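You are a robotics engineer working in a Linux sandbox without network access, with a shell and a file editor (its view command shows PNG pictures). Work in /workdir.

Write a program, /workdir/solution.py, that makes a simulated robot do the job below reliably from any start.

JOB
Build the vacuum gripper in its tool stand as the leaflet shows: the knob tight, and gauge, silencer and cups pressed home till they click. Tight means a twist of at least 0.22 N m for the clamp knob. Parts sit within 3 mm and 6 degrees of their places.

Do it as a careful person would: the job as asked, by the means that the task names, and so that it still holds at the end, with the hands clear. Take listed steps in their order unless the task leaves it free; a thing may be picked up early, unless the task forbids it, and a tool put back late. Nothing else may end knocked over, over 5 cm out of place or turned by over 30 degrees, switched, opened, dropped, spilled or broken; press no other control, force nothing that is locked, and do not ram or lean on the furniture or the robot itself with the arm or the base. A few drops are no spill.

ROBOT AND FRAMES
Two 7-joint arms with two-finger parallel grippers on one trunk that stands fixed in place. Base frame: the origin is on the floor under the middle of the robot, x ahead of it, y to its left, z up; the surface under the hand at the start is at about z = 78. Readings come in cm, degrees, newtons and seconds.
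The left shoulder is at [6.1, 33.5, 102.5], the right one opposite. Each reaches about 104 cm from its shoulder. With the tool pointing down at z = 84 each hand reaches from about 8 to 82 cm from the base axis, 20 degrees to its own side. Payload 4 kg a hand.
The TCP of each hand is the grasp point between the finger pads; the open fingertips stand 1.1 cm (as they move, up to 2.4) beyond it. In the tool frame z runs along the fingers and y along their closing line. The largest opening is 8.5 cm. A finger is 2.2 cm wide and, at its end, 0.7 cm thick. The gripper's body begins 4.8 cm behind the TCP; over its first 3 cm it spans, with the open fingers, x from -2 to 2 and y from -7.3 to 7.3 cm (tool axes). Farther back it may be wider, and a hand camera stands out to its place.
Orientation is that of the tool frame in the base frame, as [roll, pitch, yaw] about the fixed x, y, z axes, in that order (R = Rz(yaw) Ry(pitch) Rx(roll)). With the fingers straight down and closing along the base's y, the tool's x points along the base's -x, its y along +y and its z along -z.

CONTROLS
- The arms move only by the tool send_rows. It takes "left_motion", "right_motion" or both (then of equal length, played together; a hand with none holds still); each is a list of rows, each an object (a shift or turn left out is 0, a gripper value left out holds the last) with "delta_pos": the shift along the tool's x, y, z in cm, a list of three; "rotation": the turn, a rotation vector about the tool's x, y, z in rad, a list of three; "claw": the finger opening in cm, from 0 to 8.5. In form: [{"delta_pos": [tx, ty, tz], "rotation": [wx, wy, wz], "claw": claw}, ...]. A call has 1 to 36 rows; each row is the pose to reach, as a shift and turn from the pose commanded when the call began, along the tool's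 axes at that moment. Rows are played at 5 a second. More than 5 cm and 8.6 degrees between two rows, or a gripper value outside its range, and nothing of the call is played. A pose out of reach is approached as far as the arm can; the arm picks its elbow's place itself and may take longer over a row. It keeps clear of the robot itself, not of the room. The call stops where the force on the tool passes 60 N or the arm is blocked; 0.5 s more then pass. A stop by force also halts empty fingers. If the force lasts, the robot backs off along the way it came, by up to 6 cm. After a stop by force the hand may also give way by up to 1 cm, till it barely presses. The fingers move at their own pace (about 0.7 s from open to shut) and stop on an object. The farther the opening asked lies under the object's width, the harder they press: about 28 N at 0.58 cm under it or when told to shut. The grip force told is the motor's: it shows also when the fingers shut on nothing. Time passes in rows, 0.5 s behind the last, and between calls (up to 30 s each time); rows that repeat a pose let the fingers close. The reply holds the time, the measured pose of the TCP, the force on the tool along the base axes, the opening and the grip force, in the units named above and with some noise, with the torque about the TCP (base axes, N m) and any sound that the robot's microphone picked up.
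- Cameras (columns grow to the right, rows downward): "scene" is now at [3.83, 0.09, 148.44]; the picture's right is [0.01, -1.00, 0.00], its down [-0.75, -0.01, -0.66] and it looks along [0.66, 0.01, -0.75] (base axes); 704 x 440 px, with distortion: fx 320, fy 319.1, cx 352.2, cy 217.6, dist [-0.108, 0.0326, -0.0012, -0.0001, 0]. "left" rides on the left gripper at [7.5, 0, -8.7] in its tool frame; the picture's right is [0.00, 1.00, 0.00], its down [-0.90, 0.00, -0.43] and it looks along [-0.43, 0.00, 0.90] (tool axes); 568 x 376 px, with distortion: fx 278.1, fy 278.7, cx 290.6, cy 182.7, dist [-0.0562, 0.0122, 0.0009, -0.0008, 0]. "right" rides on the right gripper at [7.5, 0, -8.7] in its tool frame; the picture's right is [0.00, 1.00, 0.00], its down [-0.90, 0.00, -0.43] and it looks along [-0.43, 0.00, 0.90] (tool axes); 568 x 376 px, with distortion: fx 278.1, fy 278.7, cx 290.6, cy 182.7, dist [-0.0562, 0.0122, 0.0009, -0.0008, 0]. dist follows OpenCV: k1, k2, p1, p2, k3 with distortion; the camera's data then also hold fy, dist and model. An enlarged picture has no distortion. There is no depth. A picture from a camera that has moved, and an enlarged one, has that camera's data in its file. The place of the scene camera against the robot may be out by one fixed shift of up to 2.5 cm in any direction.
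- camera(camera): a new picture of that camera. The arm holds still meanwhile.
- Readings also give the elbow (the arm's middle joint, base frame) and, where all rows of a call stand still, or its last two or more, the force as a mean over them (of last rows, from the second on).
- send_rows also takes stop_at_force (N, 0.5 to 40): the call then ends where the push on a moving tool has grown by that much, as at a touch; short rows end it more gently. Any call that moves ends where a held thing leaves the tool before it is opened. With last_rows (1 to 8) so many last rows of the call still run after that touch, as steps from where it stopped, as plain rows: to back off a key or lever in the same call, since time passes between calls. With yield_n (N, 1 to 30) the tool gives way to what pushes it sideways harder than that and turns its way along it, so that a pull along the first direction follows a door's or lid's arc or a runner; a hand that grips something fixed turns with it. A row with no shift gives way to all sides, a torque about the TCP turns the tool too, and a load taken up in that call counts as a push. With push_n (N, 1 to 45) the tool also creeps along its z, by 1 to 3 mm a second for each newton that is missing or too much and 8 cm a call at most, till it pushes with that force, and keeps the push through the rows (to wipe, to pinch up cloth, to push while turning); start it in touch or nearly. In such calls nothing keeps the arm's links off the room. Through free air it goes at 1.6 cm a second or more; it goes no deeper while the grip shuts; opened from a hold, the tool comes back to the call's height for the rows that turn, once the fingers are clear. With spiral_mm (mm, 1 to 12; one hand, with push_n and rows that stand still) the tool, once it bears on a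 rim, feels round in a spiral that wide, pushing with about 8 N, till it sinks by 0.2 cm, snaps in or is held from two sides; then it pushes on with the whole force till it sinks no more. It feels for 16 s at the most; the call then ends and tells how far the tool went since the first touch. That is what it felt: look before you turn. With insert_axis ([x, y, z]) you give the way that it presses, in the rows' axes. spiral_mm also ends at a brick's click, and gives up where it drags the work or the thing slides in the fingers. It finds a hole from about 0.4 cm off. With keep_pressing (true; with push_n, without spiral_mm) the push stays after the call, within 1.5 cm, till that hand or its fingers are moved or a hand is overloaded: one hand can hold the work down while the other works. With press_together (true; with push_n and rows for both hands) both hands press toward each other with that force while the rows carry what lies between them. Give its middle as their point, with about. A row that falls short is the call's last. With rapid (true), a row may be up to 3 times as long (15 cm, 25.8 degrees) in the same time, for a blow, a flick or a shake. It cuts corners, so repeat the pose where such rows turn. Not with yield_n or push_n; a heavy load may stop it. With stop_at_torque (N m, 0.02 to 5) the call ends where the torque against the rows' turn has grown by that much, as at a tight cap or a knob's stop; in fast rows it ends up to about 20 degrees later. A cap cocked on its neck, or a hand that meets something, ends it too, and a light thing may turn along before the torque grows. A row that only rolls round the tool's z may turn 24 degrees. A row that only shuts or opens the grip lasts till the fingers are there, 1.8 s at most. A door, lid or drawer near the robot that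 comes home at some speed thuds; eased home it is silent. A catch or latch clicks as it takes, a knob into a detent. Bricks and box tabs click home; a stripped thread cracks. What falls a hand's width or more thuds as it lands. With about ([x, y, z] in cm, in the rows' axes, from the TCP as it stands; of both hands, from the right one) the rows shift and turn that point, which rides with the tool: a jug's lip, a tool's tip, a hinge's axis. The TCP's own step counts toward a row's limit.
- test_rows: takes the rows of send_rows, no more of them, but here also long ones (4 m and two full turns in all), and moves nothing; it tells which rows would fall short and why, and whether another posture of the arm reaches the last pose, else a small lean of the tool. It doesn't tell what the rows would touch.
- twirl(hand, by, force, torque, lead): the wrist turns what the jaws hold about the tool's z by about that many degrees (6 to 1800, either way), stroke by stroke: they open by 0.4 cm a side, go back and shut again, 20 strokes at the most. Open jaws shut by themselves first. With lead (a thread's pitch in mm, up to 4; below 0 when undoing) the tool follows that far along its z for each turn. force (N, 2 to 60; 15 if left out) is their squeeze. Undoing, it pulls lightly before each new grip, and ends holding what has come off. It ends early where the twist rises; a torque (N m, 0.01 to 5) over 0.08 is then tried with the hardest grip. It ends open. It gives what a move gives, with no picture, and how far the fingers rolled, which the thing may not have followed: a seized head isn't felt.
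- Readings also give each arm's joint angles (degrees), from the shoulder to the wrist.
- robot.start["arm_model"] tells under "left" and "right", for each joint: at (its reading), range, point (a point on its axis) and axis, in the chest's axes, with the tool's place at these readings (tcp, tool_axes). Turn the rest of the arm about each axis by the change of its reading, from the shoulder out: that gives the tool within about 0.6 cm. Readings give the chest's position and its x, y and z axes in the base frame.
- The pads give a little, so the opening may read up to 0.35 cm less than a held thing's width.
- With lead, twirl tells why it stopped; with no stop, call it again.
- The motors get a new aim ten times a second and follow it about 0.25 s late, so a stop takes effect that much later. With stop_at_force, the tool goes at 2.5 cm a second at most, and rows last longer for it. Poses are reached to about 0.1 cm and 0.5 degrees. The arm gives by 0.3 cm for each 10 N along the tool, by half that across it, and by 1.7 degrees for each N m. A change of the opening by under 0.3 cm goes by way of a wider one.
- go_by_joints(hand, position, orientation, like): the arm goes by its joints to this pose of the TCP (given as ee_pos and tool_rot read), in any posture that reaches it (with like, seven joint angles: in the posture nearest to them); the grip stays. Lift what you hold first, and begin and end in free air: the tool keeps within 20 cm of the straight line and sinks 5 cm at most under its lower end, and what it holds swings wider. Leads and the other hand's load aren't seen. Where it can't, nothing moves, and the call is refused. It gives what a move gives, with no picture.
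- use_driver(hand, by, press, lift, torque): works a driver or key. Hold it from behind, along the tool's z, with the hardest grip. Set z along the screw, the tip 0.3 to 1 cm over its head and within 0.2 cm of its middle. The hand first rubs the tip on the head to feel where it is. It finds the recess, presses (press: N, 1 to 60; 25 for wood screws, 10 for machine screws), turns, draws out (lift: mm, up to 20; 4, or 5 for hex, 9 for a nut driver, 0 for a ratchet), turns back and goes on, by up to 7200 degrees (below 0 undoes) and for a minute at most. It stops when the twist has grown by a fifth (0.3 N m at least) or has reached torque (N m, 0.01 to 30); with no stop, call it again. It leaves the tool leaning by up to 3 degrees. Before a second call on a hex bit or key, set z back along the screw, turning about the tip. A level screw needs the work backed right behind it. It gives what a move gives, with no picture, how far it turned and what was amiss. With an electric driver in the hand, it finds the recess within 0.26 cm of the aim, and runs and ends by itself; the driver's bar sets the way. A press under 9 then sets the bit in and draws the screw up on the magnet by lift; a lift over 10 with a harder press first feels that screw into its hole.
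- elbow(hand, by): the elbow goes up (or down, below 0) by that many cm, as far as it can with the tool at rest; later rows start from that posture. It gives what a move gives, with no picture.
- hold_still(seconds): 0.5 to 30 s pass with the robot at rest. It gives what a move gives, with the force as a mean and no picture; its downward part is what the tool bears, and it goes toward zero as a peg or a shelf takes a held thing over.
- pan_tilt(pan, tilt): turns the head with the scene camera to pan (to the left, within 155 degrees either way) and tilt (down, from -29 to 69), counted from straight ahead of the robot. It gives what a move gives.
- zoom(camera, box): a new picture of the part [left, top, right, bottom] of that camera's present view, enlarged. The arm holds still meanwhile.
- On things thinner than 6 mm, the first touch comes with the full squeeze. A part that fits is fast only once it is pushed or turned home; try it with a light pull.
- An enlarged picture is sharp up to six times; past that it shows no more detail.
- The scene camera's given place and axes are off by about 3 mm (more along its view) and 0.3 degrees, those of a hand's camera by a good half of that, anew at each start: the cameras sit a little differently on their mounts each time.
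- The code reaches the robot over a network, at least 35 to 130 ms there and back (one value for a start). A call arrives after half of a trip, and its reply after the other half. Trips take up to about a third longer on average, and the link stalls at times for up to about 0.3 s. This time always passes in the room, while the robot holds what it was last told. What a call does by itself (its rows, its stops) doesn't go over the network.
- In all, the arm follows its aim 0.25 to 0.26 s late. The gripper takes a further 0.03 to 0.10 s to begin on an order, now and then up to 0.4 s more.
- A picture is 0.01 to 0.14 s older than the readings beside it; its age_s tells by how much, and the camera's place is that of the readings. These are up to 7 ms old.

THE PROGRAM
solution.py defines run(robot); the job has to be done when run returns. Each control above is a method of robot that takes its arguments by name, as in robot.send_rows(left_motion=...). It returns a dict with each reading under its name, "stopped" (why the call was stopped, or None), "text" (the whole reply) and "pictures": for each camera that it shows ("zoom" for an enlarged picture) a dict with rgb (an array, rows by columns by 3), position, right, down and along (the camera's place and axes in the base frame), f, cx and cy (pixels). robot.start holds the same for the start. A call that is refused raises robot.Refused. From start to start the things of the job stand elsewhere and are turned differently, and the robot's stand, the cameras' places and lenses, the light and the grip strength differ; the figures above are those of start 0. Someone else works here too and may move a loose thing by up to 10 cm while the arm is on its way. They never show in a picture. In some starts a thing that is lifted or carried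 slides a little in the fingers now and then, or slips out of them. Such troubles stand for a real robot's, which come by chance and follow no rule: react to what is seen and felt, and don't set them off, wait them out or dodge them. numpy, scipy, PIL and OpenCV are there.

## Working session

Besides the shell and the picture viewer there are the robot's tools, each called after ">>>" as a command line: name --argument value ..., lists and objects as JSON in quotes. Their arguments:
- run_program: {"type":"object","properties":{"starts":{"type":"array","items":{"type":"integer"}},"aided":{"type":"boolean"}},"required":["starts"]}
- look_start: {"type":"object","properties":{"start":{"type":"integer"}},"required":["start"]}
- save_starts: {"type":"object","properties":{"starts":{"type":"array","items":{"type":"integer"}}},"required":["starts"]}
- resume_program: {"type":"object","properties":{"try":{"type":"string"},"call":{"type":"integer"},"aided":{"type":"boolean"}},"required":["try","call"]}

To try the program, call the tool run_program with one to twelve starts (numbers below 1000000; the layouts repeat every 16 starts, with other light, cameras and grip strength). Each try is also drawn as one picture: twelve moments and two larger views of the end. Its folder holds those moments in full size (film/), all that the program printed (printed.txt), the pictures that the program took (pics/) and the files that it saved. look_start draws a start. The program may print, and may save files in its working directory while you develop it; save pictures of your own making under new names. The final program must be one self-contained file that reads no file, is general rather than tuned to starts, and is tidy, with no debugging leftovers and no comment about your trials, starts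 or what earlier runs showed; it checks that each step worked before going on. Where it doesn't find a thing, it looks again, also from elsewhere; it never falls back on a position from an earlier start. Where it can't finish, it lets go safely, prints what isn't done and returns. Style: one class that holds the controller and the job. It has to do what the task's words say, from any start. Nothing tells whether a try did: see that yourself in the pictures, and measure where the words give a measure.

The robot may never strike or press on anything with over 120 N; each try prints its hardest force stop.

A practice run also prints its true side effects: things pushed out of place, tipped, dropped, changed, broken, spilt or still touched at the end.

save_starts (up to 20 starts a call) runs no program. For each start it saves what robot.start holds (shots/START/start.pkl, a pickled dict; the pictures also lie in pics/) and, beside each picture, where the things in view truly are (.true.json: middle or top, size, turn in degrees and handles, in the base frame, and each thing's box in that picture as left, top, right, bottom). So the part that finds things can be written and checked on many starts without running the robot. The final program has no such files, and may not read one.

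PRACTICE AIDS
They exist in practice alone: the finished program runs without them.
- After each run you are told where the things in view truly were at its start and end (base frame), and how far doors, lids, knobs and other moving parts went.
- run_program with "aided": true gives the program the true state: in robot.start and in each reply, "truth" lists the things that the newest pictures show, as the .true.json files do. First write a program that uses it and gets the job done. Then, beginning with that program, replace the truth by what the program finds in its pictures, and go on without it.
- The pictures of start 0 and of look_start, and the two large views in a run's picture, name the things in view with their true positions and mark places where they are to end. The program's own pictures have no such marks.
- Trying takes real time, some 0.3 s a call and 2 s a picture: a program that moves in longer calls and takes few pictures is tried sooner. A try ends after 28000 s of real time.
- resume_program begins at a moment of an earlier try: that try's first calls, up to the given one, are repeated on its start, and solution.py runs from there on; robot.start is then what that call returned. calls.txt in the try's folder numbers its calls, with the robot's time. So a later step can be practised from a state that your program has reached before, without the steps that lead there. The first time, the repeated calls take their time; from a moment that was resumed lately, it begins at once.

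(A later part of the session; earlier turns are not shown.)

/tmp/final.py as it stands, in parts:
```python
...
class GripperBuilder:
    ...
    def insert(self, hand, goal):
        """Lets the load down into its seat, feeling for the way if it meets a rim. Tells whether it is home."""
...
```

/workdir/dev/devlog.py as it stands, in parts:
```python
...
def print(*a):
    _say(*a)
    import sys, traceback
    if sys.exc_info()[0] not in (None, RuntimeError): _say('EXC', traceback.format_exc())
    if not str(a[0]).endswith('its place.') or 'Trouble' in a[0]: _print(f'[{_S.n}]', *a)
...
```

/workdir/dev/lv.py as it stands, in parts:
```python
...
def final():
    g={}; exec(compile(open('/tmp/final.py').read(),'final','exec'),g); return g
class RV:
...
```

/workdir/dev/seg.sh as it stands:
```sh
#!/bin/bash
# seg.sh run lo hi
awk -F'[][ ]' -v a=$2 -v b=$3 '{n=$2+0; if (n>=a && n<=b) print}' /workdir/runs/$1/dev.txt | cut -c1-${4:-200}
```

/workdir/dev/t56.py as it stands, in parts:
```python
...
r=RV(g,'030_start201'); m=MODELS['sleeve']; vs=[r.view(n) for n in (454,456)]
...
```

```bash
cd /workdir/dev; cat p2_parts.py p2b_table.py; cat t56.py; cat lv.py; cat ed.py
```

```text
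# --------------------------------------------------------------------------------------- parts

MOUNT = pose((7.5, 0, -8.7), (0, -25.5, 0)) @ spin(90)


def pin(at, radius, tip, foot, neck, top):
    return turned('steel', [(radius, foot), (radius, neck), (tip, top)], at, rims=[0, 2])


def stem():
    return turned('steel', [(0.3, 0), (0.475, 0.24), (0.475, 1.0)])


def nipples():
    return [pin((x, 0), 0.42, 0.22, 1.4, 3.8, 4.2) for x in (-7.2, 7.2)]


MODELS = {
    'stand': shape(
        brick('dark', (-8.5, 8.5), (-5.5, 5.5), (0, 1.6)),
        frame((-7.5, 7.5), (-5.0, -4.2), 1.6), frame((-2.43, 2.43), (-1.82, 1.82), 1.6),
        mark('white', line((-7, -4.6, 1.6), (7, -4.6, 1.6))[:, :3])),
    'flange': shape(
        plain('', corners((-2.0, 2.0), (-1.4, 1.4), (0, 0.8))),
        turned('steel', [(2.8, 0.8), (2.8, 1.4)], rims=[0, 1]), pin((0, 0), 0.4, 0.3, 1.4, 6.6, 6.8),
        *[pin((x, 0), 0.25, 0.12, 1.4, 2.0, 2.3) for x in (-1.9, 1.9)]),
    'block': shape(
        brick('blue', (-7.2, 7.2), (-1.7, 1.7), (0, 2.4)), ring(0.455, 2.4),
        *[ring(0.3, 2.4, (x, 0)) for x in (-1.9, 1.9)],
        *[ring(r, 2.4, (x, 0)) for x in (-5.6, 5.6) for r in (0.58, 1.36)],
        *[pin((x, x), 0.22, 0.09, 2.4, 2.82, 3.08) for x in (-1.28, 1.28)],
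        mark('white', circle(0.97, 2.4, (-5.6, 0))), mark('brass', circle(0.97, 2.4, (5.6, 0)))),
    'black': shape(
        brick('dark', (-8.5, -1.15), (-1.1, 1.1), (0, 1.4)), brick('dark', (1.15, 8.5), (-1.1, 1.1), (0, 1.4)),
        brick('dark', (-1.15, 1.15), (-1.1, 1.1), (0, 0.7)), ring(0.46, 0.7),
        *[ring(0.28, 1.4, (x, 0)) for x in (-1.81, 1.81)], *nipples()),
    'orange': shape(
        brick('orange', (-8.5, -1.15), (-1.1, 1.1), (0, 1.4)), brick('orange', (1.15, 8.5), (-1.1, 1.1), (0, 1.4)),
        brick('orange', (-1.15, 1.15), (-1.1, 1.1), (0.7, 1.4)), ring(0.46, 1.4), *nipples()),
    'knob': shape(
        turned('red', [(0.9, 0), (0.9, 0.5)]),
        turned('red', [(1.69, 0.5), (1.69, 1.84), (1.64, 1.9)], rims=[2]), ring(0.435, 1.9)),
    'gauge': shape(
        stem(), nut('brass', 0.78, (1.0, 2.6)),
        turned('white', [(1.595, 2.6), (1.595, 3.95)], rims=[1]), ring(0.17, 3.99),
        mark('red', line((0.2, -0.2, 3.97), (0.7, -0.7, 3.97))[:, :3])),
    'silencer': shape(
        stem(), nut('brass', 0.87, (1.0, 1.55)),
        turned('brass', [(0.86, 1.55), (0.86, 3.86), (0.76, 4.1), (0.52, 4.2)])),
    'sleeve': shape(
        turned('brass', [(0.84, 0), (0.895, 0.06), (0.895, 1.74), (0.84, 1.8)], rims=[0, 3]),
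        ring(0.475, 1.8), ring(0.475, 0)),
    'cup': shape(
        turned('green', [(0.88, 0), (0.88, 0.8)]),
        turned('green', [(0.88, 0.8), (1.35, 1.1), (1.35, 1.26), (1.0, 1.5)], rims=[1]),
        turned('green', [(1.0, 1.5), (1.45, 1.8), (1.45, 1.95), (1.1, 2.2)], rims=[1]),
        turned('green', [(1.1, 2.2), (1.647, 2.7)], rims=[1])),
}


def fingertip(width):
    """How far the fingertips stand beyond the TCP at this opening."""
    return np.sqrt(5.715 ** 2 - (width / 2 - 0.55) ** 2) - 3.28


@lru_cache(maxsize=None)
def hand_model(width, with_camera=True):
    """The fingers, gripper body, wrist and camera in the tool frame."""
    inner, tip = width / 2, fingertip(width)
    pad = corners((-1.12, 1.12), (inner, inner + 0.75), (tip - 3.8, tip))
    back = np.vstack([corners((-0.75, 0.75), (inner + 0.7, inner + 1.3), (tip - 0.55,)),
                      corners((-0.75, 0.75), (inner + 0.7, inner + 1.6), (tip - 3.8,))])
    links = np.vstack([corners((-1.4, 1.4), (inner + 0.1, inner + 1.6), (tip - 3.9,)),
                       corners((-1.4, 1.4), (inner + 3.2,), (tip - 4.6,)),
                       corners((-1.95, 1.95), (0.5, 5.8 + 0.18 * width), (-6.5, -10.0))])
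    bodies = [p * [1, side, 1] for p in (pad, back, links) for side in (-1, 1)]
    bodies.append(corners((-2.0, 2.0), (-3.0, 3.0), (-10.0, -4.8)))
    if with_camera:
        bodies += [np.vstack([circle(3.9, -10.5, count=12), circle(4.8, -14, count=12), circle(4.8, -33, count=12)]),
                   carry(MOUNT, corners((-2.2, 2.2), (-2.2, 2.2), (-3.2, 0.2))),
                   corners((2.0, 7.4), (-4.8, 4.8), (-17.5, -12.0))]
    return shape(*[plain('', b) for b in bodies])


ANY_TURN = tuple(range(0, 360, 15))


def hold(at, width, depth, spins=ANY_TURN, cost=0, final=True, aside=0, rock=0, roll=0):
    """A way to grip a part: the point between the pads, the width there, how far the fingertips go past
    the point, the directions of the closing line, how far the point is off the pads' middle, how far the
    part can rock from pad to pad, and how far the hand is rolled from its top to its side. With a hold that
    is not final the part is only moved."""
    return Bag(at=at, width=width, depth=depth, spins=spins, cost=cost, final=final, aside=aside, rock=rock, roll=roll)


def bar_holds(places):
    flat = [hold((x, 0, 0.9), 2.2, 0.7, (0, 180), 0.8 * abs(x)) for x in places]
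    return flat + [hold((x, 0, 3.0), 0.84, 1.0, (90, 270), 8, final=False) for x in (-7.2, 7.2)]


BLOCK_HOLDS = [hold((x, 0, z), 3.4, depth, (0, 180), cost + 1.5 * abs(x))
               for z, depth, cost in ((1.5, 1.0, 0), (1.9, 0.5, 6)) for x in (0, -3, 3)]
BLOCK_HOLDS += [hold((x, y, 1.2), 2.4, 0.7, (0, 180), 6, final=False, roll=-90 * y) for x in (-3, 3) for y in (-1, 1)]
KNOB_HOLDS = [hold((0, 0, 1.2), 3.4, 0.6), hold((0, 0, 1.5), 3.4, 0.3, cost=6)]
SLEEVE_HOLDS = [hold((0, 0, 1.0), 1.8, 0.6), hold((0, 0, 1.4), 1.8, 0.2, cost=6),
                *[hold((0, 0, 1.0), 1.8, 0.6, cost=4, aside=aside) for aside in (-0.65, 0.65)]]
CUP_HOLDS = [hold((0, 0, 2.4), 3.25, 1.3, rock=5), hold((0, 0, 2.4), 3.25, 0.5, cost=6, rock=5)]


def part_of(kind, name, colour, holds=(), seats=(), entry=0.0, turns=ANY_TURN, facings=(), tips=(), rights=0,
            clicks=False):
    """seats: host and pose on it; entry: how far above its seat the part first meets the host; turns: the
    turns at which it fits; facings: the turns to tell apart; tips: how it can lie other than upright;
    rights: a tilt from which it falls back onto its foot."""
    spots = np.vstack([points for coat, points in MODELS[kind].coats if coat == colour])
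    return Bag(kind=kind, name=name, colour=colour, model=MODELS[kind], spots=spots, holds=holds, seats=seats,
               entry=entry, turns=turns, facings=facings, rests=((0, 0, 0), *tips), rights=rights, clicks=clicks)


def on_nipples(z):
    return [(arm, pose((x, 0, z))) for arm in ('black', 'orange') for x in (-7.2, 7.2)]


STAND = part_of('stand', 'tool stand', 'dark', facings=(0, 180))
LEAFLET = (
    part_of('flange', 'tool flange', 'steel', [hold((0, 0, 3.8), 0.8, 1.0)], [('stand', pose((0, 0, 0.8)))],
            0.8, (0, 180), range(0, 180, 4), [(0, 115, 0)], rights=20),
    part_of('block', 'ejector block', 'blue', BLOCK_HOLDS, [('flange', pose((0, 0, 1.4)))],
            5.4, (0,), (0, 180), [(90, 0, 0)], rights=42),
    part_of('black', 'black cross arm', 'dark', bar_holds((-1.3, 1.3, -2.8, 2.8, -4.3, 4.3)),
            [('block', pose((0, 0, 2.4), (0, 0, 45)))], 3.0, (0, 180), tips=[(90, 0, 0)]),
    part_of('orange', 'orange cross arm', 'orange', bar_holds((-2.8, 2.8, -4.3, 4.3)),
            [('black', spin(90))], 3.0, (0, 180), tips=[(90, 0, 0)]),
    part_of('knob', 'clamp knob', 'red', KNOB_HOLDS, [('flange', pose((0, 0, 5.2)))],
            1.6, tips=[(0, 90, 0), (0, 180, 0)]),
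    part_of('gauge', 'vacuum gauge', 'white', [hold((0, 0, 3.3), 3.2, 0.7)], [('block', pose((-5.6, 0, 1.4)))],
            1.0, facings=range(0, 360, 2), tips=[(0, 65, 0), (0, 83, 0), (0, 180, 0)], clicks=True),
    part_of('silencer', 'silencer', 'brass', [hold((0, 0, 2.9), 1.72, 1.0)], [('block', pose((5.6, 0, 1.4)))],
            1.0, facings=range(0, 60, 5), tips=[(0, 90, 0)], clicks=True),
    part_of('sleeve', 'spacer sleeve', 'brass', SLEEVE_HOLDS, on_nipples(1.4), 2.8, tips=[(0, 90, 0)]),
    part_of('cup', 'suction cup', 'green', CUP_HOLDS, on_nipples(3.2),
            1.0, tips=[(0, 80, 0), (0, 180, 0)], clicks=True),
)
THREAD_PITCH, THREAD_TRAVEL, TIGHT = 0.125, 0.8, 0.34
TRAY_HALF, TRAY_WALL, TRAY_FLOOR, TRAY_HEIGHT = np.array([13.87, 11.62]), 0.34, 0.4, 1.4


import os; os.environ['OMP_NUM_THREADS']='1'
from t27 import *
np.set_printoptions(suppress=True,precision=2)
r=RV(g,'030_start201'); m=MODELS['sleeve']; vs=[r.view(n) for n in (454,456)]
c=[pose((83.42,1.11,78.81),(0,0,a))@pose(turn=(0,88,0)) for a in range(0,360,3)]
T=fit(m,max(c,key=lambda q:agreement(m,q,vs,(),0.06)),vs,(1,1,1,9,9,9),(),0.2)[0]
st=r.state(460); tool=pose(st['left_ee_pos'],Rotation.from_euler('xyz',st['left_tool_rot'],degrees=True).as_rotvec(degrees=True))
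grip=inverse(tool)@T; print(grip); ims=[]
for n in (464,468):
    v=r.view(n); p=v.tool@grip
    out=[(p,agreement(m,p,[v]))]+[fit(m,p,[v],s,(),re,v.tool) for s,re in (((0.05,0.03,0.03,0.2,0.02,3),0.2),((0.3,0.03,0.8,0.2,15,3),0.7))]
    piv=pose(carry(grip,(0,0,1)))
    out.append(fit(m,v.tool@piv@pose((-1.22,0,1.51),(0,-17,0))@inverse(piv)@grip,[v],(0.3,0.03,0.3,0.2,5,3),(),0.3,v.tool))
    for q,a in out:
        d=inverse(v.tool)@q@inverse(grip); print(n,round(a,2),carry(inverse(v.tool)@q,(0,0,1))-piv[:3,3],turn_of(d),'col',round(colour_share(m,q,[v],m.coats),2),'spill',round(spill(PARTS['sleeve'],q,[v]),2)); ims.append(overlay(g,m,q,v))
sheet(ims,'/tmp/s.png',4,420)
"""load views of a run: V = run_views(g, run)"""
import pickle, re, sys, numpy as np, cv2
sys.path.insert(0,'/workdir/dev')
from util import *
from scipy.spatial.transform import Rotation
def final():
    g={}; exec(compile(open('/tmp/final.py').read(),'final','exec'),g); return g
class RV:
    def __init__(s,g,run):
        s.g=g; s.run='/workdir/runs/'+run
        s.start,s.log=pickle.load(open(s.run+'/log.pkl','rb'))
        s.txt=open(s.run+'/dev.txt').read().splitlines()
        line=[l for l in s.txt if ' calib True' in l][0]
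        arr=[np.array([float(x) for x in a.split(',')]) for a in re.findall(r'array\(\[([^\]]*)\]\)',line)]
        s.mount={}
        for i,h in enumerate(('left','right')):
            m=g['MOUNT']@g['pose'](turn=arr[2*i+1]); m[:3,3]=arr[2*i]; s.mount[h]=m
        s.floor=float(line.split('floor')[1]); s.bal={}
        s.files=dict(zip(s.zooms(),sorted(glob.glob(s.run+'/pics/*_zoom.png'),key=lambda f:int(os.path.basename(f).split('_')[0]))))
        for h in ('left','right'):
            n=next(i+1 for i,(k,a,o) in enumerate(s.log) if k=='zoom' and a['camera']==h and a['box'][3]-a['box'][1]>300 and abs(a['box'][1])<1e-6 and abs(a['box'][0]-56.8)<.01); s.view(n)
    def state(s,n):
        for k,a,o in s.log[:n][::-1]:
            if isinstance(o,dict) and 'left_ee_pos' in o: return o
        return s.start
    def zooms(s,lo=0,hi=10**6): return [i+1 for i,(k,a,o) in enumerate(s.log) if k=='zoom' and lo<=i+1<=hi]
    def view(s,n):
        g=s.g; k,a,o=s.log[n-1]; h=a['camera']; st=s.state(n)
        pic=dict(o['pictures']['zoom']); pic['rgb']=cv2.imread(s.files[n])[...,::-1].copy()
        v=g['view_of'](pic); v.rgb=pic['rgb']; v.hand=h
        if h not in s.bal:
            t=np.median(v.image[:v.size[1]//2].reshape(-1,3),0); s.bal[h]=np.float32(g['TABLE_COLOUR']*t[1]/t)
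        tool=np.eye(4); tool[:3,3]=st[h+'_ee_pos']; tool[:3,:3]=v.pose[:3,:3]@g['MOUNT'][:3,:3].T
        v.tool,v.pose,v.balance=tool,tool@s.mount[h],s.bal[h]
        v.width=st[h+'_width']; v.blockers=[(g['hand_model'](round(float(v.width),1),False),tool)]
        return v
def sheet(ims,out,cols=4,size=420):
    rows=(len(ims)+cols-1)//cols
    S=np.full((rows*size,cols*size,3),255,np.uint8)
    for i,im in enumerate(ims):
        if max(im.shape[:2])>size:
            k=size/max(im.shape[:2]); im=cv2.resize(im,None,fx=k,fy=k,interpolation=cv2.INTER_AREA)
        im=im[:size,:size]; S[i//cols*size:i//cols*size+im.shape[0],i%cols*size:i%cols*size+im.shape[1]]=im
    cv2.imwrite(out,S[...,::-1])
class Done(Exception): pass
class Replay:
    class Refused(Exception): pass
    def __init__(s,run,upto=10**9):
        s.run='/workdir/runs/'+run; s.start,s.log=pickle.load(open(s.run+'/log.pkl','rb')); s.n=0; s.upto=upto
        zs=[i+1 for i,(k,a,o) in enumerate(s.log) if k=='zoom']
        s.files=dict(zip(zs,sorted(glob.glob(s.run+'/pics/*_zoom.png'),key=lambda f:int(os.path.basename(f).split('_')[0]))))
    def __getattr__(s,k):
        def f(**a):
            if s.n>=min(s.upto,len(s.log)): raise Done('end')
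            kk,aa,o=s.log[s.n]; s.n+=1
            if kk!=k: raise Done(f'diverged at {s.n}: {k} vs {kk}')
            if isinstance(o,str): raise s.Refused(o)
            if k=='zoom':
                o=dict(o); p=dict(o['pictures']['zoom']); p['rgb']=cv2.imread(s.files[s.n])[...,::-1].copy(); o['pictures']={'zoom':p}
            return o
        return f
def station(g,b,vs,x,y):
    for v in vs: v.free=g['free_pixels'](v)
    pts=g['relief'](vs[0],vs[1:],b.floor)
    b.overviews[round(x/10),round(y/10)]=vs[0]
    s=Bag(at=np.array([x,y]),views=vs,points=pts[pts[:,2]>b.floor+0.7])
    stale=g['in_core'](s,b.clutter)&(b.clutter[:,2]<b.floor+7); b.clutter=np.vstack([b.clutter[~stale],np.c_[s.points,g['unit'](s.points-vs[0].pose[:3,3])]]); b.trays=s.trays=g['trays_among'](b.clutter[:,:3],b.floor)
    return s
def surveyed(g,run,least=0.95):
    """builder with the survey of a logged run digested"""
    r=RV(g,run); b=g['GripperBuilder'](Replay(run)); b.floor=r.floor; b.rv=r
    for h in b.hands: h.mount=r.mount[h.name]; h.balance=r.bal[h.name]
    line=[l for l in r.txt if ' calib True' in l][0]
    n=int(line[1:].split()[0]); m=re.search(r'True \[([^\]]*)\] y(\S+)',line)
    st=g['thing_of'](g['STAND'],g['pose']([float(x) for x in m[1].split()],(0,0,float(m[2]))),np.inf); st.seat=True
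    b.things=[st]; b.built={'stand':st}
    zs=r.zooms()[:18] if int(run[:3])<20 else r.zooms(n+1)[:18]
    for i,(x,y) in enumerate(g['STATIONS']):
        b.digest(station(g,b,[r.view(n) for n in zs[3*i:3*i+3]][::-1],x,y),g['LEAFLET'],least)
    return b
def sub(f,a,b):
    s=open(f).read(); assert s.count(a)==1,(f,a[:80],s.count(a)); open(f,'w').write(s.replace(a,b))
def cut(f,a,b,new):
    """replace from marker a up to (not including) marker b"""
    s=open(f).read(); assert s.count(a)==1,(f,a,s.count(a)); i=s.index(a); j=s.index(b,i+1) if b else len(s); open(f,'w').write(s[:i]+new+s[j:])
```

```bash
cd /workdir/dev; cat p3_fit.py; cat devlog.py; ls /workdir/runs | tail -12
```

```text
# ------------------------------------------------------------------------------------ pictures


def view_of(picture):
    """A picture without distortion, with its camera and its colour gradients."""
    axes = Rotation.from_matrix(np.c_[picture['right'], picture['down'], picture['along']])
    image = cv2.GaussianBlur(picture['rgb'].astype(np.float32), (0, 0), 0.8)
    slopes = [cv2.Scharr(image, -1, 1, 0) / 32, cv2.Scharr(image, -1, 0, 1) / 32]
    return Bag(pose=pose(picture['position'], axes.as_rotvec(degrees=True)), f=picture['f'], image=image,
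               centre=np.array([picture['cx'], picture['cy']]), size=np.array(image.shape[1::-1]), slopes=slopes,
               grain=1.5 * float(np.median(np.linalg.norm(slopes[0][::4, ::4], axis=2))), blockers=[], tints={})


def project(view, points):
    local = carry(inverse(view.pose), points)
    return view.centre + view.f * local[..., :2] / np.maximum(local[..., 2:], 0.1)


def sample(image, pixels):
    """The image's values at an (n, m, 2) array of pixels; 0 outside of it."""
    return cv2.remap(image, pixels.astype(np.float32), None, cv2.INTER_LINEAR)


def in_sight(view, points, blockers):
    """Which points are in the picture and behind none of the blockers, given as (model, pose)."""
    pixels, eye = project(view, points), view.pose[:3, 3]
    seen, rays = ((pixels > 4) & (pixels < view.size - 5)).all(1), unit(points - eye)
    for model, place in [*view.blockers, *blockers]:
        toward = carry(place, model.middle) - eye
        near = seen & (toward @ toward - (rays @ toward) ** 2 < (model.radius + 0.1) ** 2)
        if near.any():
            back = inverse(place)
            seen[near] = ~hidden(model, carry(back, eye), carry(back, points[near]), 0.0)
    return seen


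def visible_edges(model, place, view, blockers):
    edges = edges_from(model, carry(inverse(place), view.pose[:3, 3]))
    return edges[in_sight(view, carry(place, edges[:, :3]), blockers)]


def match_edges(edges, place, view, reach):
    """Seeks each edge point within reach (cm) across its edge. Gives the offsets found (cm), their
    weights, and the direction in space along which each offset lies."""
    points = carry(place, edges[:, :3])
    tangents = edges[:, 3:6] @ place[:3, :3].T
    pixels = project(view, points)
    along = project(view, points + 0.01 * tangents) - pixels
    across = unit(along) @ np.array([[0, 1], [-1, 0]])
    local = carry(inverse(view.pose), points)
    scale = view.f / local[:, 2]
    span = max(reach * scale.mean(), 1.6)
    steps = np.arange(-np.ceil(2 * span) - 1, np.ceil(2 * span) + 2) / 2
    slopes = [sample(image, pixels[:, None] + steps[:, None] * across[:, None]) for image in view.slopes]
    a, b = across[:, :1, None], across[:, 1:, None]
    strength = np.linalg.norm(slopes[0] * a + slopes[1] * b, axis=2)
    aslant = np.linalg.norm(slopes[1] * a - slopes[0] * b, axis=2)
    low, mid, high = strength[:, :-2], strength[:, 1:-1], strength[:, 2:]
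    clear = np.maximum(mid - 1.5 * aslant[:, 1:-1] - view.grain, 0)
    merit = (mid >= low) * (mid > high) * clear / (clear + 4)
    rows = np.arange(len(edges))
    best = (merit * np.exp(-(steps[1:-1] / span) ** 2)).argmax(1)
    low, mid, high = low[rows, best], mid[rows, best], high[rows, best]
    offset = steps[best + 1] + 0.25 * (high - low) / np.maximum(2 * mid - low - high, 1e-6)
    ways = np.c_[across, -(across * local[:, :2]).sum(1) / local[:, 2]] @ view.pose[:3, :3].T
    length = edges[:, 6] * np.linalg.norm(along, axis=1) / (0.01 * scale)
    return Bag(points=points, ways=ways, offset=offset / scale, merit=merit[rows, best], length=length,
               span=span / scale.mean(), pixel=1 / scale.mean())


def equations(match, about):
    """Weighted linear equations of the match for a small shift and turn (radians) in the frame about."""
    ways = match.ways @ about[:3, :3]
    rows = np.c_[ways, np.cross(carry(inverse(about), match.points), ways)]
    trust = match.merit * match.length / (1 + (match.offset / (0.35 * match.span)) ** 2) ** 2
    weight = np.sqrt(trust) / (0.004 + 0.5 * match.pixel)
    return rows * weight[:, None], match.offset * weight


def solve(system):
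    """The least-squares solution of several blocks of linear equations."""
    return np.linalg.lstsq(*[np.concatenate(blocks) for blocks in zip(*system)], rcond=None)[0]


def agreement(model, place, views, blockers=(), within=0.015):
    """The share of the visible edges' length that the pictures show where the model has it."""
    edges = [visible_edges(model, place, view, blockers) for view in views]
    matches = [match_edges(e, place, view, 2 * within) for e, view in zip(edges, views) if len(e)]
    found = sum(m.length @ (np.minimum(m.merit * 3, 1) * (np.abs(m.offset) < within + m.pixel)) for m in matches)
    return found / max(sum(m.length.sum() for m in matches), 3.0)


def fit(model, place, views, slack, blockers=(), reach=0.3, axes=None):
    """Moves the model till its edges lie on the pictures' edges; gives its pose and the agreement. slack
    holds how far the given pose may be off: three shifts and three turns about the model's middle, along
    the model's own axes unless others are given."""
    centre = pose(model.middle, (0, 0, 0) if axes is None else turn_of(inverse(place) @ axes))
    stiffness = 1 / np.r_[slack[:3], np.radians(slack[3:])]
    first = place
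    for level in np.geomspace(reach, 0.03, 4):
        edges = [visible_edges(model, place, view, blockers) for view in views]
        for _ in range(3):
            matches = [match_edges(e, place, v, level) for e, v in zip(edges, views) if len(e)]
            back = inverse(place @ centre) @ first @ centre
            system = [equations(m, place @ centre) for m in matches]
            system.append((np.diag(stiffness), stiffness * np.r_[back[:3, 3], np.radians(turn_of(back))]))
            step = solve(system)
            place = place @ centre @ pose(step[:3], np.degrees(step[3:])) @ inverse(centre)
    return place, agreement(model, place, views, blockers)


def guess_mount(model, place, views, rise):
    """First guesses for fit_mount, from how far the thing seems shifted in each of the views."""
    def merit(shift):
        match = match_edges(edges, shifted(place, shift), view, 0.1)
        return match.merit @ match.length

    steps, system = np.arange(-0.9, 1, 0.15), [(np.diag([0.01, 0.01, 0.15 / rise, 0.05, 0.05]), np.zeros(5))]
    for view in views:
        view.pose = view.tool @ MOUNT
        edges, across = visible_edges(model, place, view, []), view.pose[:3, :2].T
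        if len(edges):
            system.append((np.c_[across, -np.eye(2)], across @ max(corners(steps, steps, (0,)), key=merit)))
    step = solve(system)
    return shifted(place, step[:3]), MOUNT @ pose((*step[3:], 0))


def fit_mount(model, first, views, rise):
    """Fits a level thing's pose, whose height may be off by rise, and the camera's mount on the hand
    together, from views at several hand poses."""
    stiffness = 1 / np.r_[5, 5, rise, np.radians([0.01, 0.01, 20]), 0.15, 0.15, 0.3, np.radians([0.2, 0.2, 0.2])]
    place, mount = guess_mount(model, first, views, rise)
    for level in np.repeat([0.3, 0.2, 0.12, 0.08, 0.05, 0.04], 4):
        backs = inverse(place) @ first, inverse(mount) @ MOUNT
        back = np.concatenate([np.r_[b[:3, 3], np.radians(turn_of(b))] for b in backs])
        system = [(np.diag(stiffness), stiffness * back)]
        for view in views:
            view.pose = view.tool @ mount
            edges = visible_edges(model, place, view, [])
            if len(edges):
                match = match_edges(edges, place, view, level)
                rows, offsets = equations(match, place)
                system.append((np.c_[rows, -equations(match, view.pose)[0]], offsets))
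        step = solve(system)
        place, mount = place @ pose(step[:3], np.degrees(step[3:6])), mount @ pose(step[6:9], np.degrees(step[9:]))
    return place, mount




# ================= DEV ONLY =================
import pickle, time
np.set_printoptions(suppress=True, precision=2, linewidth=200)
_LOG = []; _S = Bag(n=0, b=None, lines=[], t0=time.time())
def _say(*a):
    _S.lines.append(f"[{_S.n} {_S.b.state['clock']:.0f}s] " + ' '.join(str(x) for x in a))
def _fmt(p): return f"{p[:3,3].round(2)} y{heading(p):.1f} t{tilt_of(p):.1f}"
def _tf(p): t = hand_terms(p); return f"{t[:3].round(1)} y{t[3]:.0f} lean{t[4:6].round(0)}"
class _Spy:
    def __init__(s, r): s.r = r; s.start = r.start; s.Refused = r.Refused
    def __getattr__(s, k):
        def f(**a):
            _S.n += 1
            try: out = getattr(s.r, k)(**a)
            except s.r.Refused as e:
                _LOG.append((k, a, str(e))); raise
            o = dict(out); o['pictures'] = {c: {q: v for q, v in p.items() if q != 'rgb'} for c, p in out.get('pictures', {}).items()}
            _LOG.append((k, a, o))
            if k == 'test_rows' and 'fall short' in out['text']: _say('SHORT', out['text'][:300])
            if out.get('heard'): _say('heard', out['heard'])
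            if k in ('twirl', 'elbow') or 'push_n' in a or (out.get('stopped') and 'as much as was asked' not in out['stopped']):
                _say(k, {q: v for q, v in a.items() if 'motion' not in q and q != 'insert_axis'}, '->', (out.get('stopped') or '')[:90], {q: v for q, v in out.items() if q in ('fingers rolled', 'strokes') or 'since' in q})
            return out
        return f
def _wrap(name, after=None, before=None):
    old = getattr(GripperBuilder, name)
    def new(self, *a, **k):
        pre = before(self, *a, **k) if before else None
        t = time.process_time(); out = old(self, *a, **k); _S.dt = time.process_time() - t
        if after: after(self, out, pre, *a, **k)
        return out
    setattr(GripperBuilder, name, new)
_wrap('calibrate', lambda s, o, p, st: _say('calib', o, _fmt(st.pose), [(h.mount[:3, 3].round(2), turn_of(inverse(MOUNT) @ h.mount).round(2)) for h in s.hands], 'floor', round(s.floor, 3)))
def _things(s): return '; '.join(f"{t.part.kind} {carry(t.pose, t.model.middle)[:2].round(0)} t{tilt_of(t.pose):.0f} {t.score:.2f}" for t in s.things if not t.seat and (t.score > 1 or any(t is u for u in [u for u in s.things if u.part is t.part and not u.seat][:len(t.part.seats)])))
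_wrap('survey', lambda s, o, p: _say('survey', len(s.clutter), _things(s)))
_wrap('recover', lambda s, o, p, part: _say('recovered', _things(s)))
_wrap('plan', lambda s, o, p, *a: _say(f"plan {o.take.thing.part.kind} {o.hand.name} c{o.cost:.1f} hold{o.take.hold.at} take {_tf(o.take.tool)} -> {'seat' if o.goal.seat else 'TABLE'} {_tf(o.goal.pose @ inverse(o.take.grip))} ({_S.dt:.1f}s)"))
_loc = locate
def locate(part, place, views, blockers):
    p, m = _loc(part, place, views, blockers)
    _say(f"  locate {part.kind} {_fmt(p)} moved {(p[:3,3]-place[:3,3]).round(2)} m{m:.2f} c{colour_share(part.model, p, views, part.model.coats, blockers):.2f}"); return p, m
_tum = tumbled
def tumbled(part, heap, views, blockers):
    t = time.process_time(); p, m = _tum(part, heap, views, blockers)
    _say(f"  RUMMAGE {part.kind} heap {heap[:3,3].round(1)} -> {_fmt(p)} match {m:.2f} ({time.process_time()-t:.0f}s)"); return p, m
_fit = fit
def fit(*a, **k):
    o = _fit(*a, **k); _S.fits = getattr(_S, 'fits', [])[-8:] + [o[1]]; return o
def _d(a, b): d = inverse(a) @ b; return f"{d[:3,3].round(2)} {turn_of(d).round(1)}"
_wrap('measure_grip', lambda s, o, p, h, v, l: _say('  grip', (carry(h.load.grip, h.load.hold.at) - carry(p, h.load.hold.at)).round(2), turn_of(h.load.grip @ inverse(p)).round(1), np.round(_S.fits, 2), 'w', s.reading(h, 'width'), s.reading(h, 'gripper_force')), lambda s, h, v, l: (setattr(_S, 'fits', []), h.load.grip)[1])
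_wrap('measure_host', lambda s, o, p, seat, v: _say('  host', seat.host, _d(p, s.built[seat.host].pose), round(_S.fits[-1], 2)), lambda s, seat, v: s.built[seat.host].pose)
_wrap('insert', lambda s, o, p, h, g: _say('  insert', o, 'err', ((s.tool(h) @ h.load.grip)[:3, 3] - g.pose[:3, 3]).round(2), 'F', s.reading(h, 'contact_force'), 'calls', _S.n - p), lambda s, h, g: _S.n)
def _claim(s, t):
    for seat in s.open_seats(t.part):
        if np.linalg.norm(s.seat_pose(seat)[:2, 3] - t.pose[:2, 3]) < 1: _say('  seat error', _fmt(inverse(s.seat_pose(seat)) @ t.pose))
_wrap('claim', None, _claim)
_wrap('straighten', lambda s, o, p, h, seat: _S.n > p[0] and _say('  STRAIGHTEN', seat.host if seat.part.kind in ('sleeve', 'cup') else 'own-' + seat.part.kind, round(p[1], 1), 'F', p[2], s.reading(h, 'contact_force'), 'went', (s.tool(h)[:3, 3] - p[3]).round(2)), lambda s, h, seat: (_S.n, (heading(inverse(s.built['stand'].pose) @ (s.built[seat.host].pose if seat.part.kind in ('sleeve', 'cup') else s.tool(h) @ h.load.grip)) + 22.5) % 45 - 22.5, s.reading(h, 'contact_force'), s.tool(h)[:3, 3]))
_wrap('unwind', None, lambda s, h: _say('UNWIND', h.name, s.reading(h, 'joint angles')))
_print = print
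def print(*a):
    _say(*a)
    import sys, traceback
    if sys.exc_info()[0] not in (None, RuntimeError): _say('EXC', traceback.format_exc())
    if not str(a[0]).endswith('its place.') or 'Trouble' in a[0]: _print(f'[{_S.n}]', *a)
def run(robot):
    _S.b = GripperBuilder(_Spy(robot))
    try: _S.b.run()
    finally:
        if type(robot).__name__ != 'Replay':
            pickle.dump((robot.start, _LOG), open('log.pkl', 'wb')); open('dev.txt', 'w').write('\n'.join(_S.lines) + '\n')
            _print('real', round(time.time() - _S.t0), 'cpu', round(time.process_time()), 'MB', __import__('resource').getrusage(0).ru_maxrss // 1024)
028_start172
028_start184
028_start190
028_start192
029_start178
029_start179
029_start185
029_start189
030_start160
030_start179
030_start201
030_start205
```

```bash
cd /workdir/dev; mkdir -p old/ctx10a; cp p*.py devlog.py old/ctx10a/; python3 t56.py; ./seg.sh 030_start201 445 490 220
```

```text
[[-0.25 -0.07  0.97 -1.19]
 [ 0.27 -0.96  0.    0.26]
 [ 0.93  0.26  0.26  2.28]
 [ 0.    0.    0.    1.  ]]
464 0.5 [-0. -0.  0.] [0. 0. 0.] col 0.56 spill 0.01
464 0.55 [0.02 0.   0.  ] [ 0.  -0.  -0.2] col 0.52 spill 0.01
464 0.57 [ 0.08 -0.   -0.04] [-0.   -0.63  0.04] col 0.49 spill 0.01
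464 0.7 [-1.25  0.01  1.54] [ -0.05 -17.03  -0.31] col 0.47 spill 0.26
468 0.46 [0. 0. 0.] [0. 0. 0.] col 0.44 spill 0.0
468 0.48 [ 0.01 -0.    0.  ] [ 0.   -0.   -0.48] col 0.45 spill 0.01
468 0.47 [ 0.08 -0.01 -0.05] [ 0.    0.24 -0.25] col 0.36 spill 0.01
468 0.59 [-1.22 -0.    1.49] [ -0.04 -16.98  -0.25] col 0.31 spill 0.46
[449 1082s]   locate sleeve [74.69  4.44 83.95] y-32.3 t0.0 moved [ 0.09 -0.04 -0.  ] m0.78 c0.79
[449 1082s]   host black [-0.04 -0.01  0.  ] [0.  0.  0.1] 0.89
[449 1082s]   seat error [-0.05 -0.02 -0.  ] y-165.1 t0.0
[449 1082s] The spacer sleeve is in its place.
[449 1082s] plan sleeve left c81.4 hold(0, 0, 1.0) take [83.5  1.  80.8] y135 lean[-19. -18.] -> TABLE [48.3  0.6 80.8] y60 lean[-22.  13.] (2.3s)
[456 1098s]   locate sleeve [83.42  1.11 78.81] y-16.6 t88.0 moved [ 0.11 -0.05 -0.01] m0.94 c0.91
[456 1098s] plan sleeve left c78.0 hold(0, 0, 1.0) take [83.4  0.5 81.2] y131 lean[ -3. -22.] -> TABLE [48.2 -0.5 81.2] y-123 lean[21.  5.] (2.2s)
[464 1116s]   grip [-1.22  0.    1.51] [ -0.  -16.9  -0.3] [0.38 0.5  0.51 0.51 0.6  0.68 0.61] w 1.72 37.1
[464 1116s] plan sleeve left c74.4 hold(0, 0, 1.0) take [83.4  0.5 81.2] y131 lean[ -3. -22.] -> TABLE [32.6 -1.1 82.9] y-166 lean[ 23. -26.] (0.5s)
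[465 1116s] elbow {'hand': 'left', 'by': 25} ->  {}
[468 1126s]   grip [ 0.16 -0.01 -0.25] [ 0.  -0.  -0.8] [0.61 0.75 0.75] w 1.72 37.2
[471 1133s] plan sleeve left c28.0 hold(0, 0, 1.0) take [34.8  0.5 79.6] y-162 lean[-14.  42.] -> seat [74.6 16.5 86.7] y102 lean[-44.  -9.] (2.7s)
[476 1141s]   locate sleeve [32.69 -0.67 78.26] y23.5 t71.6 moved [ 0.48 -0.3   0.46] m0.62 c0.69
[476 1141s] plan sleeve left c20.0 hold(0, 0, 1.0) take [34.9  0.2 80.2] y-158 lean[-13.  34.] -> seat [74.7 15.9 86.8] y103 lean[-34.  -8.] (3.1s)
[480 1153s] Trouble: the hand was stopped above the spacer sleeve.
[488 1165s] recovered cup [60.  7.] t0 1.78; cup [53. 14.] t0 1.71; cup [ 65. -23.] t0 1.69; cup [ 73. -17.] t0 1.66; sleeve [33. -0.] t90 1.64
[488 1165s] plan sleeve left c28.6 hold(0, 0, 1.0) take [35.1  0.2 80.6] y-166 lean[-11.  44.] -> seat [74.5 16.5 86.7] y104 lean[-44. -11.] (2.8s)
[489 1165s] elbow {'hand': 'left', 'by': 25} ->  {}
```

View /tmp/s.png

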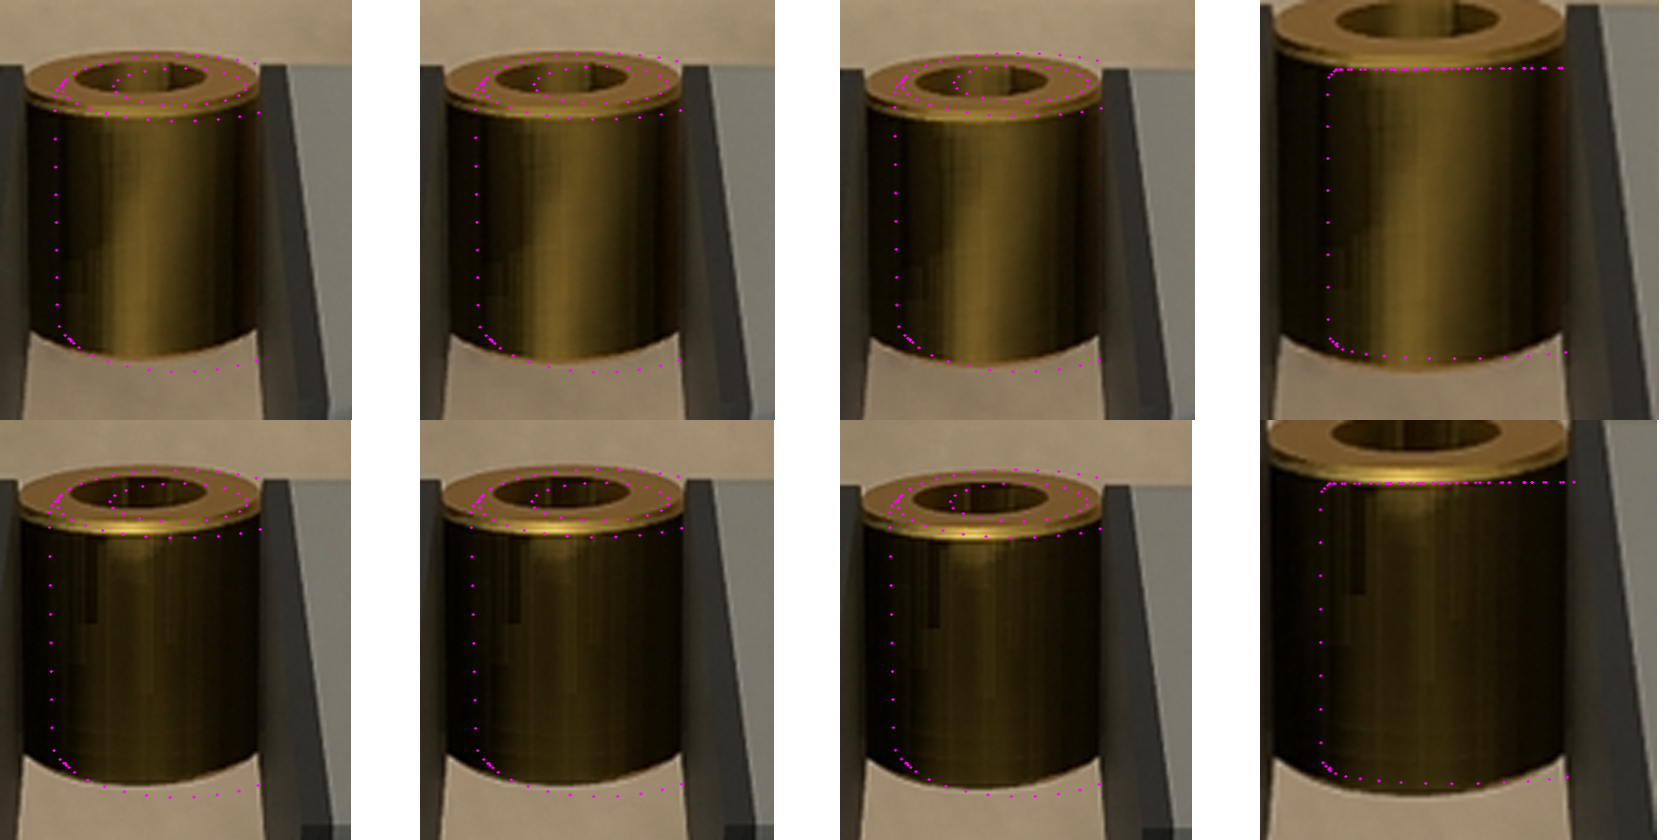

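```bash
cd /workdir/dev; sed -i 's/^grip=inverse(tool)@T; print(grip)/grip=inverse(tool)@T; grip[1,3]=0; print(grip)/' t56.py; python3 t56.py; python3 - <<'E'
import sys; sys.path.insert(0,'/workdir/dev')
from lv import *
g=final(); r=RV(g,'030_start201')
for n in range(455,466):
    k,a,o=r.log[n-1]
    print(n,k,{q:(len(v) if 'motion' in q else v) for q,v in a.items()}, o.get('left_ee_pos'),o.get('left_tool_rot'),o.get('left_width'),o.get('left_contact_force'),(o.get('stopped') or '')[:40])
E
```

```text
[[-0.25 -0.07  0.97 -1.19]
 [ 0.27 -0.96  0.    0.  ]
 [ 0.93  0.26  0.26  2.28]
 [ 0.    0.    0.    1.  ]]
464 0.41 [-0. -0. -0.] [0. 0. 0.] col 0.59 spill 0.0
464 0.6 [0.04 0.   0.01] [-0.   0.   0.5] col 0.57 spill 0.0
464 0.83 [-0.12  0.    0.29] [0.   1.22 0.04] col 0.56 spill 0.0
464 0.64 [-1.19  0.    1.44] [  0.03 -16.94   0.23] col 0.42 spill 0.25
468 0.33 [0. 0. 0.] [0. 0. 0.] col 0.38 spill 0.0
468 0.69 [0.04 0.01 0.01] [-0.    0.    0.55] col 0.31 spill 0.0
468 0.84 [-0.1  -0.    0.25] [ 0.    1.26 -0.29] col 0.29 spill 0.0
468 0.66 [-1.17  0.01  1.4 ] [ -0.02 -16.93  -0.14] col 0.23 spill 0.4
455 send_rows {'left_motion': 3} [84.52, 7.04, 87.94] [179.9, -26.1, -45.6] 2.75 [0.3, 0.1, 0.3] 
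456 zoom {'camera': 'left', 'box': [278.09071608248655, 114.85842719721529, 433.5431323990574, 217.76354785748055]} None None None None 
457 test_rows {'left_motion': 8} None None None None 
458 send_rows {'left_motion': 8} [80.72, 0.65, 87.62] [-164.5, -16.3, -51.0] 2.75 [0.5, -1.0, 0.1] 
459 send_rows {'left_motion': 13, 'stop_at_force': 5} [83.46, 0.49, 81.27] [-164.5, -16.3, -51.0] 2.75 [-0.4, 0.1, -0.1] 
460 send_rows {'left_motion': 1} [83.45, 0.48, 81.29] [-164.5, -16.3, -51.0] 1.72 [-0.1, -0.3, -0.4] 
461 send_rows {'left_motion': 5, 'stop_at_force': 12} [83.42, 0.49, 82.8] [-164.6, -16.3, -51.0] 1.72 [-0.9, -0.3, -0.3] 
462 test_rows {'left_motion': 24} None None None None 
463 send_rows {'left_motion': 24} [48.26, -0.36, 84.26] [-164.7, -14.3, 55.0] 1.72 [0.2, -0.5, -0.5] 
464 zoom {'camera': 'left', 'box': [160.45192146717713, 126.02714903983646, 437.8428291099067, 309.65211607093914]} None None None None 
465 elbow {'hand': 'left', 'by': 25} [48.29, -0.34, 84.29] [-164.6, -14.3, 55.0] 1.72 [-0.8, 0.0, -0.1] 
```

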